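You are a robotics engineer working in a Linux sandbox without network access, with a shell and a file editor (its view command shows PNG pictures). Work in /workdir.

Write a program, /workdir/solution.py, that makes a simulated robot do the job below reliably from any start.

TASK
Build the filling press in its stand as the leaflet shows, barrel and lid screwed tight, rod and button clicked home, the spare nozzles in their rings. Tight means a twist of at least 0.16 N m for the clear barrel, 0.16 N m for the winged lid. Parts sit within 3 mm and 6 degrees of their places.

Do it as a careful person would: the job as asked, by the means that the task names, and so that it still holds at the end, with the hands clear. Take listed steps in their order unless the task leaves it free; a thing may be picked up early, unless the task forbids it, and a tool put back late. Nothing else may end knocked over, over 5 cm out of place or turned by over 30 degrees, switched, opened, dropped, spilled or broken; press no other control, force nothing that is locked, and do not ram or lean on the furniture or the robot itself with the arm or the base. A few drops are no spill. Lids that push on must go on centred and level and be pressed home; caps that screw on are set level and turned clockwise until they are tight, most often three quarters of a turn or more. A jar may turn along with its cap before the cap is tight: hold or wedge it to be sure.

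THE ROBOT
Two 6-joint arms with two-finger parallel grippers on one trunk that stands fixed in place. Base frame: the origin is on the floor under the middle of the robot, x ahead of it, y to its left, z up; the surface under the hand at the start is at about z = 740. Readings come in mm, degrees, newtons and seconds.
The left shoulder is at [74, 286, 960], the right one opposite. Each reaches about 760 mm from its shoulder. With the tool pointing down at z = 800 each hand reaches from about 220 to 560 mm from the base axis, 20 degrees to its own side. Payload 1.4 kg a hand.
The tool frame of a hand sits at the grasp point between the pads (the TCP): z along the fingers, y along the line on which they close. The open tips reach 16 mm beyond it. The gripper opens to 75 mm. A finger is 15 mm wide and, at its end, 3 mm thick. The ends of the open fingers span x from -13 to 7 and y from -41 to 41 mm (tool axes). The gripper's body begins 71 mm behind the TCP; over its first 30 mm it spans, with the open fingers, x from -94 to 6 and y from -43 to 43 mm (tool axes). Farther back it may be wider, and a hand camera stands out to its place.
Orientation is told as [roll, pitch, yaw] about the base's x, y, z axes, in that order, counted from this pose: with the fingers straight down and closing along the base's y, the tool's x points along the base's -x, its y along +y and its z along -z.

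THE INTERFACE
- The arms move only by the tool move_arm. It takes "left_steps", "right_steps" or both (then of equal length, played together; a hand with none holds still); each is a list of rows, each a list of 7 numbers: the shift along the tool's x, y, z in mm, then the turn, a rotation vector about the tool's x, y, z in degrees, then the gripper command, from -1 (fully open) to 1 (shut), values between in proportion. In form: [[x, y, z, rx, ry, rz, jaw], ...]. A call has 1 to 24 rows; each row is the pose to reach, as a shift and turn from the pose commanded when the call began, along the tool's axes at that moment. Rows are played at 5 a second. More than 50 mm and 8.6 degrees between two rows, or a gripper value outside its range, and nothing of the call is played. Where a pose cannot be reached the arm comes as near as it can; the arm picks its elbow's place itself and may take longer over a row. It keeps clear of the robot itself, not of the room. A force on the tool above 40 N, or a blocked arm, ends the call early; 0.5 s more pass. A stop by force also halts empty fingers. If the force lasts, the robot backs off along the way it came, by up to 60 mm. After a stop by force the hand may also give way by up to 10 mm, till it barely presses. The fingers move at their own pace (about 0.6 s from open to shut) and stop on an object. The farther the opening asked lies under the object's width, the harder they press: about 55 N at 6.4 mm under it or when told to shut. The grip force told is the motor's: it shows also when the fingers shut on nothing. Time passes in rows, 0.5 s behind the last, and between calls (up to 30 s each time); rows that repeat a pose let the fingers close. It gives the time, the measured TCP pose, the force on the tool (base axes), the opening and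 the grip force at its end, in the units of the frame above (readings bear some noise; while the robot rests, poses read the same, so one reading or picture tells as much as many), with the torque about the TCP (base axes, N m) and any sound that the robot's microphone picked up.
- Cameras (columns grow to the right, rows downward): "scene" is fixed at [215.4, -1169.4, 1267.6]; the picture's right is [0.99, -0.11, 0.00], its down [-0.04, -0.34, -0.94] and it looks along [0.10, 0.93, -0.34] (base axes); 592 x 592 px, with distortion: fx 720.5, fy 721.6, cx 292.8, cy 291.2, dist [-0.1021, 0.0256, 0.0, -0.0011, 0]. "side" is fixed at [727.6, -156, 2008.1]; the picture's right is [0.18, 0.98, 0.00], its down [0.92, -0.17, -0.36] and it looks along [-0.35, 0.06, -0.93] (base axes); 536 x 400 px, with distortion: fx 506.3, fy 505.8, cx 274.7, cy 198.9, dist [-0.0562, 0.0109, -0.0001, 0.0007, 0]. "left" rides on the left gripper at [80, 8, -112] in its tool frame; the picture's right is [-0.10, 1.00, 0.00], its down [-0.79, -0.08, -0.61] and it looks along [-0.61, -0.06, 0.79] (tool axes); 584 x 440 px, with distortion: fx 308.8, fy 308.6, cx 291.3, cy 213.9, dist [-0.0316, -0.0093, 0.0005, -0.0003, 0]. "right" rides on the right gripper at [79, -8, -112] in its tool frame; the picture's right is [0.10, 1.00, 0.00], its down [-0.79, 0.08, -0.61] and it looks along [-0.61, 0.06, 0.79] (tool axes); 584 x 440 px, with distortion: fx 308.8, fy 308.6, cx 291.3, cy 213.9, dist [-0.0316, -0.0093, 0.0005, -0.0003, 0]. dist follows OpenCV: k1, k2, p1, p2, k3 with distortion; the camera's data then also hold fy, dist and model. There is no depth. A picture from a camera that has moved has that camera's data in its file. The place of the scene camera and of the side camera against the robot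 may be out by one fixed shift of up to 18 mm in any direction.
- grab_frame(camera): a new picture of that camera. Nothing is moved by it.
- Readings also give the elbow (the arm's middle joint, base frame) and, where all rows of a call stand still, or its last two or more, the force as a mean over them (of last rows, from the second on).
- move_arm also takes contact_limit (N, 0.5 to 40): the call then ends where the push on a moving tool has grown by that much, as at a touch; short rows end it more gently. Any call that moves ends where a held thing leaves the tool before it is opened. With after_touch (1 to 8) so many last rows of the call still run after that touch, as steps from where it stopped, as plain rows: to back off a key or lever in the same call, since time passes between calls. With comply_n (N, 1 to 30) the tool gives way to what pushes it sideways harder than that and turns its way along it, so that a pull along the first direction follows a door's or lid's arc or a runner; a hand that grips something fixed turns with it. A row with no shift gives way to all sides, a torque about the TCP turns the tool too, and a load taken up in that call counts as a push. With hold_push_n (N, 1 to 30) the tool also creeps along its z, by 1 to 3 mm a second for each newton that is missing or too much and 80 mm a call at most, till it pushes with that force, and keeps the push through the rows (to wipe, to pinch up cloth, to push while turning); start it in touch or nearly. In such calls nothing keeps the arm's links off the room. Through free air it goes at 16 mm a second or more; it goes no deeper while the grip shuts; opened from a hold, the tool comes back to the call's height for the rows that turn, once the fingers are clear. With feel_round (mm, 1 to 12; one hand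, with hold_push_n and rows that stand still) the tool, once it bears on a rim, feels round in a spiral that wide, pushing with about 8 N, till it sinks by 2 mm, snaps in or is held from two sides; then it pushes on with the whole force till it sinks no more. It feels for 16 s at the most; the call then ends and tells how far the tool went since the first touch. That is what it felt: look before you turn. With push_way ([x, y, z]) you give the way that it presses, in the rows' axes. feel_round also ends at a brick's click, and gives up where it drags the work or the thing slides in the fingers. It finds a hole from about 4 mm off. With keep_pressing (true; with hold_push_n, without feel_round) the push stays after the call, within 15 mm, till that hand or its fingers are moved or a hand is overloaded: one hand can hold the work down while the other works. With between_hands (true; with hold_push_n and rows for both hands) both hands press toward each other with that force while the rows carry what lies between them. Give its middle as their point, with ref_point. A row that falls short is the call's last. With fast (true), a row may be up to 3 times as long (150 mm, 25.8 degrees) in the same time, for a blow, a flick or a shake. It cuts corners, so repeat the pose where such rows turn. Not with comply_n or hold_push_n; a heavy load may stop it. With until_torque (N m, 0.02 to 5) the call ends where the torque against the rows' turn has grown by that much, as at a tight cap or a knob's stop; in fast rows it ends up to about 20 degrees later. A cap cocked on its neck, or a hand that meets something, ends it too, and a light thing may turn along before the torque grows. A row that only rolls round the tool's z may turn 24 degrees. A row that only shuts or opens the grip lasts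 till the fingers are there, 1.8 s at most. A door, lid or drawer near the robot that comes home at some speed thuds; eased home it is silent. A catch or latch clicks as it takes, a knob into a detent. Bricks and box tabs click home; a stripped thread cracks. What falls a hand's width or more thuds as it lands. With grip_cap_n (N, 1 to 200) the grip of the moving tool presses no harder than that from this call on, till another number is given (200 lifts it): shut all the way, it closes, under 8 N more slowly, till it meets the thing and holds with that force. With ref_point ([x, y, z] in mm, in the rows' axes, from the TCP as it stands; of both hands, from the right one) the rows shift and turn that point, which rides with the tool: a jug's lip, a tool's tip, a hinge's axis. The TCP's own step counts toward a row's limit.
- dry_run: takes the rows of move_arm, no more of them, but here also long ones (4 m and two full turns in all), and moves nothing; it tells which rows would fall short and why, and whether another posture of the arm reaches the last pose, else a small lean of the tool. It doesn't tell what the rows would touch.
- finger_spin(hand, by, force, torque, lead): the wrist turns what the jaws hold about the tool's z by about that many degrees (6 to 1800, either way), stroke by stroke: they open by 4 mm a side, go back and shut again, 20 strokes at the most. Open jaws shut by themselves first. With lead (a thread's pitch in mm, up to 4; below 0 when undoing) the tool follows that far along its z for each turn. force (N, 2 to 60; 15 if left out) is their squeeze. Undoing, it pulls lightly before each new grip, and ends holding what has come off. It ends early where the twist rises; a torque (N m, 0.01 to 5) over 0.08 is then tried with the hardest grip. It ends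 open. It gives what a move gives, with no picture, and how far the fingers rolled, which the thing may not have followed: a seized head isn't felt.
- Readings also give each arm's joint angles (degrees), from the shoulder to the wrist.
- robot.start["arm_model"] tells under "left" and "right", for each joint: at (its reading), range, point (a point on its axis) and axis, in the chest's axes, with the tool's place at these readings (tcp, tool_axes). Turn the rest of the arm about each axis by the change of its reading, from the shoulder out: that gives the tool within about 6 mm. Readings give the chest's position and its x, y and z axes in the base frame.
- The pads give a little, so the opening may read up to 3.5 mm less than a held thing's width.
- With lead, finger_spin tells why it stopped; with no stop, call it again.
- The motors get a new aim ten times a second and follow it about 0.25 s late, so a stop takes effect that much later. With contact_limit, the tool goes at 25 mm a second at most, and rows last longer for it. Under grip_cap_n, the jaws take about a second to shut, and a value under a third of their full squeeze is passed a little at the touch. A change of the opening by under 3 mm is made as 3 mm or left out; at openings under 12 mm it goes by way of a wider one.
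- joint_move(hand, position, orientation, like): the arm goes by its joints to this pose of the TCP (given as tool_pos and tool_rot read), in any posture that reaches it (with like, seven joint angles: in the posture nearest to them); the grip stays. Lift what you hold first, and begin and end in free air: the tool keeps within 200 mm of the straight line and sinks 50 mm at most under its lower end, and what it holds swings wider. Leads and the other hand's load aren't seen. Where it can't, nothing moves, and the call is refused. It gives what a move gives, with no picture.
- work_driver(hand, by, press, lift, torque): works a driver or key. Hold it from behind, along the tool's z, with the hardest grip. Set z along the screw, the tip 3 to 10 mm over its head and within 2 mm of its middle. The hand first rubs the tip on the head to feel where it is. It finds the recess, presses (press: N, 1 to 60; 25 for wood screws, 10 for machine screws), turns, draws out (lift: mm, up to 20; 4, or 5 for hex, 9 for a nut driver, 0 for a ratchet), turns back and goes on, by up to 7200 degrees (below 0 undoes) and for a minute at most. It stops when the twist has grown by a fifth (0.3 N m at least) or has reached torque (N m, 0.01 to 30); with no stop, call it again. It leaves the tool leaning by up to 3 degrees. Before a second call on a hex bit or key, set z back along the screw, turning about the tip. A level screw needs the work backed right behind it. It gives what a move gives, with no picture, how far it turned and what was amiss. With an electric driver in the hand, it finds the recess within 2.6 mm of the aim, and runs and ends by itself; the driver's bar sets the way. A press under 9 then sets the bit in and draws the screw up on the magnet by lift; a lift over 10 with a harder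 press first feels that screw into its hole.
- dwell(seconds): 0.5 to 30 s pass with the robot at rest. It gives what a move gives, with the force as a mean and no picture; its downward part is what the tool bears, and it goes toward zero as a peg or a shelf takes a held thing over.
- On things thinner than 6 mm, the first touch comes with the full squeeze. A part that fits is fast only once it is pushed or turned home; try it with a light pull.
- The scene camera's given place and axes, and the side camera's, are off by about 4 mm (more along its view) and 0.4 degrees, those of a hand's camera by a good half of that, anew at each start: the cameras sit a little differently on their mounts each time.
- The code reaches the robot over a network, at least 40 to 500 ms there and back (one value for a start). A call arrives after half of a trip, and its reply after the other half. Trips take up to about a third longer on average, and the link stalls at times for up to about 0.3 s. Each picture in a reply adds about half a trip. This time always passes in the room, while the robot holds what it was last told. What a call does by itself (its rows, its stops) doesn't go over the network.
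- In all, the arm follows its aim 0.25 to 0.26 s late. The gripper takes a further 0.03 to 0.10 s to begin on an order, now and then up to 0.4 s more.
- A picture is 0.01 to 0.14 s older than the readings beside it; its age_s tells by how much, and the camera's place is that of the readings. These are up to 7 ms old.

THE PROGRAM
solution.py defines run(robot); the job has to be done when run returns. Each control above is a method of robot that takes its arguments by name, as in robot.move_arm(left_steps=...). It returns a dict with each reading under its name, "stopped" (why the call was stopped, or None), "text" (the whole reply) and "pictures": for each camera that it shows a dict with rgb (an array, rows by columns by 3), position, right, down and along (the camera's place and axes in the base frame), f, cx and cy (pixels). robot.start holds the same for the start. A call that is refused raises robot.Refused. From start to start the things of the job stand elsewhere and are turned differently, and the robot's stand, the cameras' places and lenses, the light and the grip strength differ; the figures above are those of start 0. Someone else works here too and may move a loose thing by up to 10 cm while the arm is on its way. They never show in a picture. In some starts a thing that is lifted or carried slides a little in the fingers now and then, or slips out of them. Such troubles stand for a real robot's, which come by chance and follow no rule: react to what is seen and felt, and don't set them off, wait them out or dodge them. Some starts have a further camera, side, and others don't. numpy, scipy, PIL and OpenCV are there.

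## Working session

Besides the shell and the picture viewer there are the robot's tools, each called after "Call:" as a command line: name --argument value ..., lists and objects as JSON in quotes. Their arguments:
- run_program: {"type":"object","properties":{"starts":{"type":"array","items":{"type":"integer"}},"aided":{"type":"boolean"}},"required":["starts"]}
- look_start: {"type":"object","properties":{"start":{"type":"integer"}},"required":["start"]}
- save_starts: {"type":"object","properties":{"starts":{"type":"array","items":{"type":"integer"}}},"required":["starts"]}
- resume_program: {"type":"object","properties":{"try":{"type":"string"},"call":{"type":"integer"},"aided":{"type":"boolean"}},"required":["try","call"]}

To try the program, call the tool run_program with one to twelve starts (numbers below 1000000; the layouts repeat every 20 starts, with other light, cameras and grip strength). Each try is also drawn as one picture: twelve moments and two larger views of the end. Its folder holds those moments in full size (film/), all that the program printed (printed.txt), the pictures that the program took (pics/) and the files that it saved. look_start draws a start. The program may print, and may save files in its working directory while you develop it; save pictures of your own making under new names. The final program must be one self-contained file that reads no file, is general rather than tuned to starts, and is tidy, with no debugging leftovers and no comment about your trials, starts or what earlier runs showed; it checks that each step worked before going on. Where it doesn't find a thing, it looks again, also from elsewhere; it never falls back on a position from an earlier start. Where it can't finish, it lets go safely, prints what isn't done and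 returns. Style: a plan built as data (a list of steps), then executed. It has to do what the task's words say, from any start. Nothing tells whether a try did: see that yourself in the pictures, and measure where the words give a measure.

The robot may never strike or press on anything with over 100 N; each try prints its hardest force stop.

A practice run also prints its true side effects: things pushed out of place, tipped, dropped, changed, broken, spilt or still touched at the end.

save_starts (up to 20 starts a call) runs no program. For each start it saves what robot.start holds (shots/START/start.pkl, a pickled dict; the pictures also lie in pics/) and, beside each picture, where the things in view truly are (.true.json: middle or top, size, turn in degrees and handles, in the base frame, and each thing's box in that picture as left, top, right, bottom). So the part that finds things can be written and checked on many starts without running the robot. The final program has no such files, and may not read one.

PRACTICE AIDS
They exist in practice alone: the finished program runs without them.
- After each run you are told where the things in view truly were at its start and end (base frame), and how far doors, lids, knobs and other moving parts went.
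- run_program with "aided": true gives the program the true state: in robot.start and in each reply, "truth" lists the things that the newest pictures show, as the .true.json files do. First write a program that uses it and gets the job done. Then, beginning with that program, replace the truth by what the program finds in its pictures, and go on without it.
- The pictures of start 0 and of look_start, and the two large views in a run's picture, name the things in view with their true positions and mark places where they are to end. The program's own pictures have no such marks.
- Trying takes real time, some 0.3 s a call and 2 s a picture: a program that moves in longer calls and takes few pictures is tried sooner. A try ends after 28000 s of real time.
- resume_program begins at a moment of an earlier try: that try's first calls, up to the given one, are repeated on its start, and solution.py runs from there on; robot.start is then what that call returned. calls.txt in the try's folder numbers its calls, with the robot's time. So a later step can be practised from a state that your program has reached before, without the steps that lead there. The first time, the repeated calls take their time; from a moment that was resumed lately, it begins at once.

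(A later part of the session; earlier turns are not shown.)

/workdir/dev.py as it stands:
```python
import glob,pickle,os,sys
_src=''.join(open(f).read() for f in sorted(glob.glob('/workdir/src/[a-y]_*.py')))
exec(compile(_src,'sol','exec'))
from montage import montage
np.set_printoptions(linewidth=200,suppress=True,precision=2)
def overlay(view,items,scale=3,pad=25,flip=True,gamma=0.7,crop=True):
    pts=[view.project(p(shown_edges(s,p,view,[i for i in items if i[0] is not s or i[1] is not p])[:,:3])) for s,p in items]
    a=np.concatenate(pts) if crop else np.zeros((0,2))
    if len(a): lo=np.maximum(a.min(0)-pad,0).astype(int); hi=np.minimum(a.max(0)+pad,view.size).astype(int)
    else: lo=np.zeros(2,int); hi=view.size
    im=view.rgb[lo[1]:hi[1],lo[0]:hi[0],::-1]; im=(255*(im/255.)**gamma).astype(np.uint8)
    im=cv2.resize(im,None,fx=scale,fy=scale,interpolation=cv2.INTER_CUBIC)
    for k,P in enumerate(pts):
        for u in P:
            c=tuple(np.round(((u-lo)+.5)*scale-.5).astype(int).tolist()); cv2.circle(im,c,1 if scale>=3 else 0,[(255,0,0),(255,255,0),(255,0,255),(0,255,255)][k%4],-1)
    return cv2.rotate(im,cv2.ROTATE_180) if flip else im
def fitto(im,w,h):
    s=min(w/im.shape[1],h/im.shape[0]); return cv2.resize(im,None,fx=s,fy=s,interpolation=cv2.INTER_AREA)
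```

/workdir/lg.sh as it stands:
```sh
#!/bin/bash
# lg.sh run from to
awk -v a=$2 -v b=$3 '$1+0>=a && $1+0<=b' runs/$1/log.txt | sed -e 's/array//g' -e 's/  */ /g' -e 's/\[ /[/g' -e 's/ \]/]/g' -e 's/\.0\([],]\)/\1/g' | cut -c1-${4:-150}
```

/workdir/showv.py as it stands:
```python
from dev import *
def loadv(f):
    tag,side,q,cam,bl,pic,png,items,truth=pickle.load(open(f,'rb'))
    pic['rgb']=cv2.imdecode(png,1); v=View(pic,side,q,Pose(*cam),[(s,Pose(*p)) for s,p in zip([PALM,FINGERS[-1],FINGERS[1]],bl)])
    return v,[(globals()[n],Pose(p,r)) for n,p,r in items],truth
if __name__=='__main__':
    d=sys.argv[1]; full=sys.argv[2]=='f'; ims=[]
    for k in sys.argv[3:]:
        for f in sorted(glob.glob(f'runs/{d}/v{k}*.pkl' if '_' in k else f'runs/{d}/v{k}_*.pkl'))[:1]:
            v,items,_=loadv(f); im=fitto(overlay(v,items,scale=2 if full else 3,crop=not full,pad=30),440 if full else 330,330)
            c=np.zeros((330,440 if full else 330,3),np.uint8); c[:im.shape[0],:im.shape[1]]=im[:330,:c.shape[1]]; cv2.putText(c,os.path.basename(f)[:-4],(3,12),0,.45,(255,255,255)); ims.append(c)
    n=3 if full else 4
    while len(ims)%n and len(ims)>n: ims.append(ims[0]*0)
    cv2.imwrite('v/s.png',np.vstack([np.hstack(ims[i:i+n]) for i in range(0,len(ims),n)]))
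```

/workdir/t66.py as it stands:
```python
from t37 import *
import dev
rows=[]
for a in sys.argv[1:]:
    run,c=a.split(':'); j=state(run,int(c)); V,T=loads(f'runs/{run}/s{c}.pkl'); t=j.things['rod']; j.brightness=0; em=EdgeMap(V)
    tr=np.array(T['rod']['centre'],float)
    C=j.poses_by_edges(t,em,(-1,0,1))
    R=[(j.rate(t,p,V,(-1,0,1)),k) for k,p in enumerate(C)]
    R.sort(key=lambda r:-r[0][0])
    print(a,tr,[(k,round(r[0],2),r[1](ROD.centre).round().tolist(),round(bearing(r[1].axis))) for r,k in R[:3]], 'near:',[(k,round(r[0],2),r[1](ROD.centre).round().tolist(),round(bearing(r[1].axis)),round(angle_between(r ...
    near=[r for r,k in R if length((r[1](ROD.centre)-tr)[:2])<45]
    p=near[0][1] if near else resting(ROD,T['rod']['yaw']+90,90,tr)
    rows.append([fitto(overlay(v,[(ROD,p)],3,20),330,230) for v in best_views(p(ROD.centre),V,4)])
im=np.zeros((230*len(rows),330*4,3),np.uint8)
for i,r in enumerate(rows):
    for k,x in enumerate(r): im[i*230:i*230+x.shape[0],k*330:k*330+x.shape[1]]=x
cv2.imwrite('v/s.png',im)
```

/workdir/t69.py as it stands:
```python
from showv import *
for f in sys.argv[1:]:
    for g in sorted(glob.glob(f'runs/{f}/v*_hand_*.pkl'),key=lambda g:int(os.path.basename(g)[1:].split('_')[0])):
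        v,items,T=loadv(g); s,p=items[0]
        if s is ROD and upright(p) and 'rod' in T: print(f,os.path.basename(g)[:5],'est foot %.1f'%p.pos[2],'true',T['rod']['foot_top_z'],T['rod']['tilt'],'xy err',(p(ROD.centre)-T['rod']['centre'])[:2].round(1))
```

```bash
cd /workdir && F="=====|TROUBLE|take |find|grip|locate|let down|24 N|put down|down at|touch at|heard|off 0|off 20"; echo 58; ./lg.sh 064_start58 0 2000 | sed -n '/click_home rod/,/screw_tight lid/p' | grep -E "$F|in hand" | head -12; echo 65; ./lg.sh 064_start65 0 2000 | sed -n '/click_home rod/,/screw_tight lid/p' | grep -E "$F" | cut -c1-125 | head -70;  echo 73; ./lg.sh 064_start73 0 2000 | grep -E "find rod"
```

```text
58
483 ===== click_home rod
483 take rod right tilt 45 80 False [314.38 107.3 743.34] to goal
490 grip [0.1 -0.22 -1.06] [-0.12 -0.14 -1.24] 10.8
493 TROUBLE the rod is not in the fingers as it should be
518 locate rod 6
518 find rod [0.85 0.55 0.53] (([313.65, 104.44, 798.33]), 7) ([321, 95, 798], [743, 853], -59, 7) lift 0
518 take rod left tilt 45 80 False [313.55 111.28 744.76] to goal
528 grip [0.64 -0.43 0.99] [1.05 -0.73 0.97] 10.8
531 in hand 0.87 172 [-2.28 0.03 0.97 0.11 -0.76 -0.43]
532 >> heard: thud, thud
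533 TROUBLE the left arm did not get there: INJECTED rod from 119
557 locate rod 6
65
486 ===== click_home rod
486 take rod left tilt 45 80 False [385.14 95.83 743.33] to goal
496 grip [0.05 -0.21 -0.45] [-0.15 -0.4 -0.21] 10.8
500 >> heard: thud
501 TROUBLE the left arm did not get there: INJECTED rod from 104
525 locate rod 6
525 find rod [0.76 0.46 0.39] (([444.3 , 36.77, 746.05]), 90) ([451, 30, 746], [740, 752], 52, 90) lift -2
525 take rod left tilt -75 80 False [487.44 4.3 746.05] ('relay', ([415.13, 36.13, 746.05]), np.False_)
536 grip [-0.96 0.77 2.56] [-1.06 0.76 3.22] 10.7
537 TROUBLE the left arm did not get there: stopped in row 6 (left hand): the held thing left the tool; the commanded pose is
561 locate rod 6
561 find rod [0.46 0.46 0.45] None ([436, 20, 746], [738, 754], 54, 90) None
635 locate rod 24
635 find rod [0.67 0.39 0.35] (([428.7 , 27.04, 746.05]), 90) ([436, 20, 746], [738, 754], 54, 90) lift -1
635 take rod right tilt -75 80 False [472.6 -4.41 746.05] ('relay', ([415.13, 36.13, 746.05]), np.False_)
661 locate rod 6
661 find rod [0.62 0.4 0.39] None ([436, 20, 746], [738, 754], 54, 90) None
735 locate rod 24
735 find rod [0.67 0.46 0.3] (([428.64, 26.69, 746.05]), 90) ([436, 20, 746], [738, 754], 54, 90) lift -2
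735 take rod right tilt -75 80 False [472.63 -4.64 746.05] ('relay', ([415.13, 36.13, 746.05]), np.False_)
743 grip [-0.17 -0.57 0.03] [0.29 0.33 0.93] 10.5
752 put down [-1.68 -1.32 -0.71 -0.4 0.43 -0.08]
754 take rod left tilt 60 80 False [413.44 34.63 746.05] to goal
767 off 0 [-0.11 1.06 5.2 0.5 -0.32 0.03] [0.88 -0.01 -2.51] [-0.15 0.9 0.35 -1.2 -0.67 -0.43]
767 TROUBLE the fingers did not get round the rod
772 take rod right tilt -75 80 False [409.58 29.75 746.05] ('relay', ([510.3 , -121.99, 746.05]), np.False_)
785 grip [0.91 0.15 2.19] [0.1 0.94 2.58] 10.5
794 put down [1. -0.2 -1.25 -0.09 -0.26 -0.06]
796 take rod right tilt 60 80 False [511.47 -122.23 746.05] to goal
801 take rod right tilt 60 80 False [515.07 -131.01 746.05] to goal
825 locate rod 6
825 find rod [0.77 0.35 0.32] (([494.27, -179.98, 746.05]), 90) ([500, -190, 746], [738, 755], -12, 90) lift -0
825 take rod right tilt 60 80 False [502.99 -126.69 746.05] to goal
829 take rod right tilt 60 80 False [514.88 -130.82 746.05] to goal
838 grip [0.57 0.18 0.78] [-0.23 0.26 0.99] 10.7
858 touch at [-2.2 3. 6.4] lean [0.1 0.1] yaw -0.0 F [1. 0.5 -0.9]
859 down at [-0.1 1.7 2.4] lean [-0.2 -0.3] yaw -0.3 F [-0.4 -0.2 -2.6]
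865 24 N at [-3.6 -1.7 -3.6] lean [0.1 0.4] yaw -0.4 F [0.4 0.5 -3.5]
874 put down [-1.55 -1.2 -2.57 -0.01 0.3 -0.29]
876 TROUBLE the rod does not click
881 take rod right tilt 60 80 False [454.04 -150.76 746.05] to goal
892 grip [0.67 1.05 2.97] [-1.53 1.3 2.98] 10.7
912 touch at [-2.2 3.1 3.9] lean [-0.3 -0.3] yaw -0.0 F [1.2 0.5 -0.9]
913 down at [-2.3 2.7 0.1] lean [-0.3 -0.3] yaw 0.0 F [-0.4 -0.4 -2.2]
919 24 N at [-4.7 -1. -2.9] lean [-0.1 0.] yaw -0.2 F [0.1 0. -3.1]
928 put down [-1.36 -0.15 -3.68 -0.03 0.21 0.09]
930 TROUBLE the rod does not click
935 take rod right tilt 60 80 False [454.21 -149.76 746.05] to goal
945 grip [0.64 0.34 1.26] [0.12 0.53 1.76] 10.7
964 touch at [-1.4 2.5 8.4] lean [0.6 0.4] yaw -0.0 F [0.7 0.3 -1.1]
966 down at [-0. 0.8 2.4] lean [-0.2 0.1] yaw 0.0 F [-0.2 0.2 -2.7]
972 24 N at [3. 0.5 -2.4] lean [-0.1 -0.4] yaw -0.4 F [0.3 0.4 -3.2]
981 put down [-0.89 -0.89 -2.2 0.25 0.32 -0.1]
983 TROUBLE the rod does not click
988 take rod right tilt 60 80 False [454.66 -150.37 746.05] to goal
999 grip [-1.12 0.28 2.82] [-1.32 0.28 3.22] 10.7
1018 touch at [-2.7 3.2 6.4] lean [0.3 0.2] yaw -0.0 F [0.8 0.2 -0.9]
1019 down at [-1.3 4.1 4.2] lean [0.2 0.] yaw -0.2 F [-0.8 -0.2 -2.5]
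1025 24 N at [-2.6 -0.5 -3.5] lean [-0.1 -0.] yaw -0.3 F [0.1 -0. -3.1]
1034 put down [-1.1 0.31 -2.8 -0.03 0.31 -0.07]
1036 TROUBLE the rod does not click
 log("TROUBLE", trouble)
73
75 find rod [0.86 0.64 0.6] (([335.59, 62.6 , 797.28]), 0) ([335, 64, 798], [744, 852], -98, 0) lift 0
487 find rod [0.4 0.39 0.34] None ([432, -61, 746], [738, 754], -116, 90) None
552 find rod [0.37 0.36 0.36] None ([432, -61, 746], [738, 754], -116, 90) None
578 find rod [0.44 0.41 0.39] None ([432, -61, 746], [738, 754], -116, 90) None
643 find rod [0.37 0.36 0.34] None ([432, -61, 746], [738, 754], -116, 90) None
```

```bash
cd /workdir && ./lg.sh 064_start65 838 876 130; ./lg.sh 064_start65 945 983 130 | grep -E "in hand|slid|wider| N at|refined|measure"; python3 t69.py 064_start65; python3 t66.py 064_start73:487 064_start73:552 064_start65:561 064_start65:661 | cut -c1-400
```

```text
838 grip [0.57 0.18 0.78] [-0.23 0.26 0.99] 10.7
841 in hand 0.84 149 [0.53 0.74 1.32 0.06 1.16 -0.44]
846 slid? 0.65 0.8 [-0.82 0.46 -2.73 -0.84 0.6 0.19]
846 in hand 0.8 151 [0.58 0.94 1.77 0.05 3.51 -0.41]
850 glance 20 120
850 measure stand 0.75 628 [0.3 0.93 -1.03 0.13 0.08 0.28] 0.75
850 refined 0.71 14 [-1.67 2.29 -0.31]
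857 over at [-0.5 1.2 14.6] lean [-0.4 -0.3] yaw -0.0 F [0.3 0.4 0.5]
858 touch at [-2.2 3. 6.4] lean [0.1 0.1] yaw -0.0 F [1. 0.5 -0.9]
859 down at [-0.1 1.7 2.4] lean [-0.2 -0.3] yaw -0.3 F [-0.4 -0.2 -2.6]
860 6 N at [2.1 -1.2 -1.] lean [-0. -0.] yaw -0.0 F [-0.4 -0.2 -2.7]
861 10 N at [1.9 -1.2 -1.1] lean [-0. 0.1] yaw -0.1 F [0.2 -0.1 -3.]
862 14 N at [2.2 -1.7 -1.3] lean [0.1 -0.2] yaw -0.2 F [-0.3 -0.1 -2.9]
863 17 N at [0.3 -1.2 -2.6] lean [0.1 0.3] yaw -0.2 F [0.2 0.1 -3.1]
864 20 N at [-0.4 -0.9 -2.7] lean [0.1 0.3] yaw -0.3 F [0.3 0.1 -3.1]
865 24 N at [-3.6 -1.7 -3.6] lean [0.1 0.4] yaw -0.4 F [0.4 0.5 -3.5]
872 slid? 0.82 0.46 [-1.11 -0.21 -9.64 -0.93 -0.2 0.42]
872 in hand 0.82 160 [-4.37 1.13 8.59 0.06 0.94 -0.44]
874 put down [-1.55 -1.2 -2.57 -0.01 0.3 -0.29]
876 TROUBLE the rod does not click
948 in hand 0.93 146 [-0.26 0.83 0.26 0.08 0.62 -0.6]
953 in hand 0.78 152 [-0.18 1.23 0.95 0.02 2.49 -0.19]
957 measure stand 0.77 626 [-0.65 0.19 -1.64 0.09 0.06 0.33] 0.77
957 refined 0.44 16 [-1.21 1.42 -0.41]
967 6 N at [-1.1 -0.8 -0.2] lean [-0.1 0.1] yaw 0.0 F [0.1 -0.3 -3.]
968 10 N at [-0.7 0.3 -0.6] lean [-0. -0.1] yaw -0.1 F [-0.1 0.1 -3.]
969 14 N at [-1. 1.2 -0.5] lean [-0. 0.2] yaw -0.2 F [-0.3 0.1 -3.]
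970 17 N at [1.1 1.2 -2.4] lean [-0.1 -0.3] yaw -0.3 F [-0. 0. -3.]
971 20 N at [1. -0.6 -1.7] lean [-0.2 0.1] yaw -0.3 F [0.3 -0.2 -3.1]
972 24 N at [3. 0.5 -2.4] lean [-0.1 -0.4] yaw -0.4 F [0.3 0.4 -3.2]
979 slid? 0.81 0.44 [-1.23 -0.07 -8.89 -0.1 0.07 0.29]
979 in hand 0.81 161 [-4.32 1.25 7.77 0.04 0.07 -0.31]
064_start65 v499_ est foot 795.0 true [793.0, 901.0] 1 xy err [-3.5  5. ]
064_start65 v846_ est foot 893.4 true [894.0, 1002.0] 1 xy err [-0.1 13.7]
064_start65 v900_ est foot 893.7 true [894.0, 1003.0] 179 xy err [-1.5 14.4]
064_start65 v953_ est foot 892.6 true [893.0, 1002.0] 1 xy err [-0.7 13.3]
064_start65 v1007 est foot 894.5 true [896.0, 1004.0] 178 xy err [-1.5 13.1]
064_start73:487 [432. -61. 746.] [(5, np.float64(0.4), [696.0, 49.0, 744.0], 80), (0, np.float64(0.39), [515.0, 36.0, 749.0], 104), (1, np.float64(0.34), [528.0, -16.0, 747.0], 104)] near: []
064_start73:552 [432. -61. 746.] [(2, np.float64(0.37), [522.0, 4.0, 749.0], 104), (1, np.float64(0.36), [518.0, 20.0, 749.0], 104), (5, np.float64(0.36), [402.0, 368.0, 751.0], -92)] near: []
064_start65:561 [436.  20. 746.] [(8, np.float64(0.46), [577.0, 80.0, 746.0], -1), (3, np.float64(0.46), [737.0, 127.0, 749.0], 83), (4, np.float64(0.45), [736.0, 147.0, 748.0], 80)] near: [(0, np.float64(0.3), [430.0, 31.0, 736.0], 145, 90)]
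064_start65:661 [436.  20. 746.] [(0, np.float64(0.62), [431.0, 26.0, 742.0], 145), (2, np.float64(0.4), [441.0, 425.0, 748.0], -89), (9, np.float64(0.39), [262.0, 78.0, 745.0], -89)] near: [(0, np.float64(0.62), [431.0, 26.0, 742.0], 145, 90)]
```

View /workdir/v/s.png

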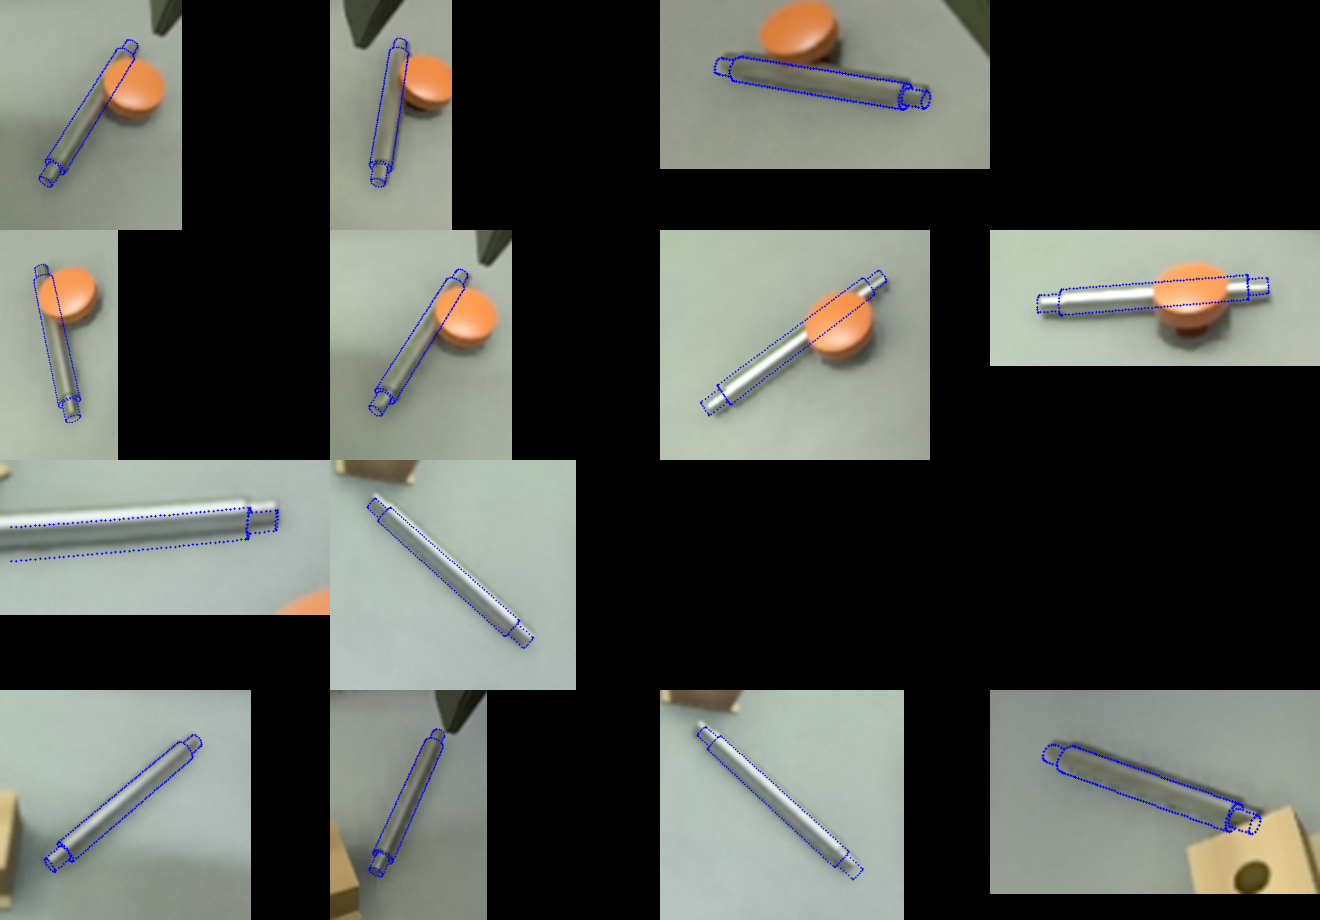

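```bash
cd /workdir && ls && wc -l src/*.py && cat mk.sh && cat x_job.py
```

```text
bak
dev.py
dry.npy
e47.py
e48.py
e49.py
e50.py
e51.py
e52.py
e53.py
e54.py
e55.py
e56.py
e57.py
e58.py
e59.py
e60.py
e61.py
e62.py
e63.py
ed.py
final.py
kin.py
lay.py
lg.sh
lib0.py
lib1.py
lib2.py
log.txt
meas.py
mk.sh
montage.py
o1.txt
o2.txt
pics
runs
sfm.py
shots
showv.py
solution.py
src
start0
surv.py
t1.py
t10.py
t11.py
t12.py
t13.py
t14.py
t15.py
t16.py
t17.py
t18.py
t19.py
t2.py
t20.py
t21.py
t22.py
t23.py
t24.py
t25.py
t26.py
t27.py
t28.py
t29.py
t3.py
t30.py
t31.py
t32.py
t33.py
t34.py
t35.py
t36.py
t37.py
t38.py
t39.py
t4.py
t40.py
t41.py
t42.py
t43.py
t44.py
t45.py
t46.py
t47.py
t48.py
t49.py
t5.py
t50.py
t51.py
t52.py
t53.py
t54.py
t55.py
t56.py
t57.py
t58.py
t59.py
t6.py
t60.py
t61.py
t62.py
t63.py
t64.py
t65.py
t66.py
t67.py
t68.py
t69.py
t7.py
t70.py
t71.py
t72.py
t73.py
t74.py
t75.py
t8.py
t9.py
v
x_aided.py
x_drop.py
x_drop2.py
x_drop3.py
x_e1.py
x_fric.py
x_job.py
x_resume.py
x_run.py
x_survey.py
   194 src/a_geometry.py
   175 src/b_shapes.py
   173 src/c_views.py
   107 src/d_parts.py
   196 src/e_calibration.py
   168 src/f_arm.py
   369 src/g_space.py
   165 src/h_find.py
   293 src/i_scene.py
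   608 src/j_job.py
  2448 total
#!/bin/bash
cat /workdir/src/[a-y]_*.py "$@" > /workdir/solution.py
import resource, pickle, time, traceback
np.set_printoptions(linewidth=200,suppress=True,precision=2)
NAMES={'press stand':'stand','drying block':'block','nozzle ring':'ring','clear barrel':'barrel','plunger rod':'rod','winged lid':'lid','thumb button':'button','piston':'piston','green nozzle':'green nozzle','pink nozzle':'pink nozzle','yellow nozzle':'yellow nozzle'}
def tpose(t):
    P=Pose([*t['centre'][:2],t['foot_top_z'][0]],turn_z(t['yaw']))
    if t['name']=='press stand': P=P*Pose([10,0,0])
    if t['tilt']>45:
        h={'clear barrel':100}.get(t['name'],38)
        P=Pose(t['centre'],turn_z(t['yaw'])@turn_y(t['tilt']))*Pose([0,0,-h/2])
    return P
LIMIT=1300
class Spy:
    def __init__(self,robot):
        global SPY; SPY=self
        self.robot=robot; self.start=robot.start; self.Refused=robot.Refused; self.truth={}; self.calls=0; self.see(robot.start)
    def see(self,r):
        for t in r.get('truth',[]) or []: self.truth[NAMES.get(t['name'],t['name'])]=t
    def __getattr__(self,n):
        f=getattr(self.robot,n)
        def g(**k):
            if self.calls>LIMIT: raise SystemExit('too many calls')
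            r=f(**k); self.calls+=1
            if n=='grab_frame': self.see(r)
            else:
                for l in r.get('text','').split('\n'):
                    if l and not l.startswith(('stops so far','left_','right_','time_s','chest','left joints','right joints')): log('   >>',l[:200])
            return r
        return g
    def tr(self,n):
        t=self.truth.get(n); return t and (t['centre'],t['foot_top_z'],t['yaw'],t['tilt'])
TR=[]
LOG=open('log.txt','w')
def packv(view): return (view.side,view.q,(view.camera.pos,view.camera.rot),[(p.pos,p.rot) for s,p in view.blockers[:3]],dict(f=view.focal[0],fy=view.focal[1],cx=view.middle[0],cy=view.middle[1],dist=view.lens),cv2.imencode('.png',view.rgb)[1])
def log(*a,view=None,items=(),survey=None):
    print(SPY.calls,*a,file=LOG,flush=True)
    snapshot()
    if a[0]=='TROUBLE':
        TR.append(str(a[1])[:30])
        if TR.count(TR[-1])>=(2 if 'nowhere' in str(a[1]) else 4): raise SystemExit('same trouble again')
    if survey is not None: pickle.dump(([packv(v) for v in survey],SPY.start if a[0]=='survey' else None,dict(SPY.truth)),open(f's{SPY.calls}.pkl','wb'))
    if view is not None:
        pickle.dump((a[:2],view.side,view.q,(view.camera.pos,view.camera.rot),[(p.pos,p.rot) for s,p in view.blockers[:3]],dict(f=view.focal[0],fy=view.focal[1],cx=view.middle[0],cy=view.middle[1],dist=view.lens),
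            cv2.imencode('.png',view.rgb)[1],[([k for k,v in globals().items() if v is s][0],p.pos,p.rot) for g,gp in items for s,p in ([(m,gp*mp) for m,mp in g.members] if isinstance(g,Group) else [(g,gp)])],dict(SPY.truth)),open(f'v{SPY.calls}_{a[0].split()[-1]}_{a[1] if isinstance(a[1],str) else ""}.pkl'.replace(' ','-'),'wb'))
def report(arm, seat, tag=''):
    part = arm.loaded_tool() * arm.load.pose
    d = seat.inverse * part
    w = arm.exerted(part.pos,-Z*3)
    log(f'   {tag} at', d.pos.round(1), 'lean', rotation_vector(turn_onto(Z, d.axis))[:2].round(1), 'yaw %.1f' % wrap(d.yaw, arm.load.thing.period or 15), 'F', w[:3].round(1))
JOB=None
_init=Job.__init__
def _i(self,robot):
    global JOB; _init(self,robot); JOB=self
Job.__init__=_i
def pp(p): return p and (p.pos,p.rot)
def snapshot():
    j=JOB
    if j is None or j.space.known_table is None: return
    pickle.dump(dict(values=j.calibration.values,mounts={s:pp(m) for s,m in j.calibration.mounts.items()},poses={n:pp(t.pose) for n,t in j.things.items()},seated={t.name:pp(p) for t,p in j.seated.items()},brought={t.name:pp(p) for t,p in j.brought.items()},to_do=list(j.to_do),top=j.things['barrel'].top_known,
        arms={s:(a.aim,a.opening,a.load and (a.load.thing.name,tuple(vars(a.load.hold).values()),pp(a.load.pose))) for s,a in j.arms.items()},leaflets=[h.corners for h in j.space.leaflets],table=j.space.known_table.corners[j.space.known_table.hull.vertices],truth=SPY.truth),open(f'st{SPY.calls}.pkl','wb'))
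_run=run
def run(robot):
    t0=time.time()
    try: _run(Spy(robot))
    except BaseException as e: log(traceback.format_exc()); print('CRASH',repr(e))
    print('calls',SPY.calls,'real',round(time.time()-t0),'cpu',round(time.process_time()),'MB',resource.getrusage(0).ru_maxrss//1000)
```

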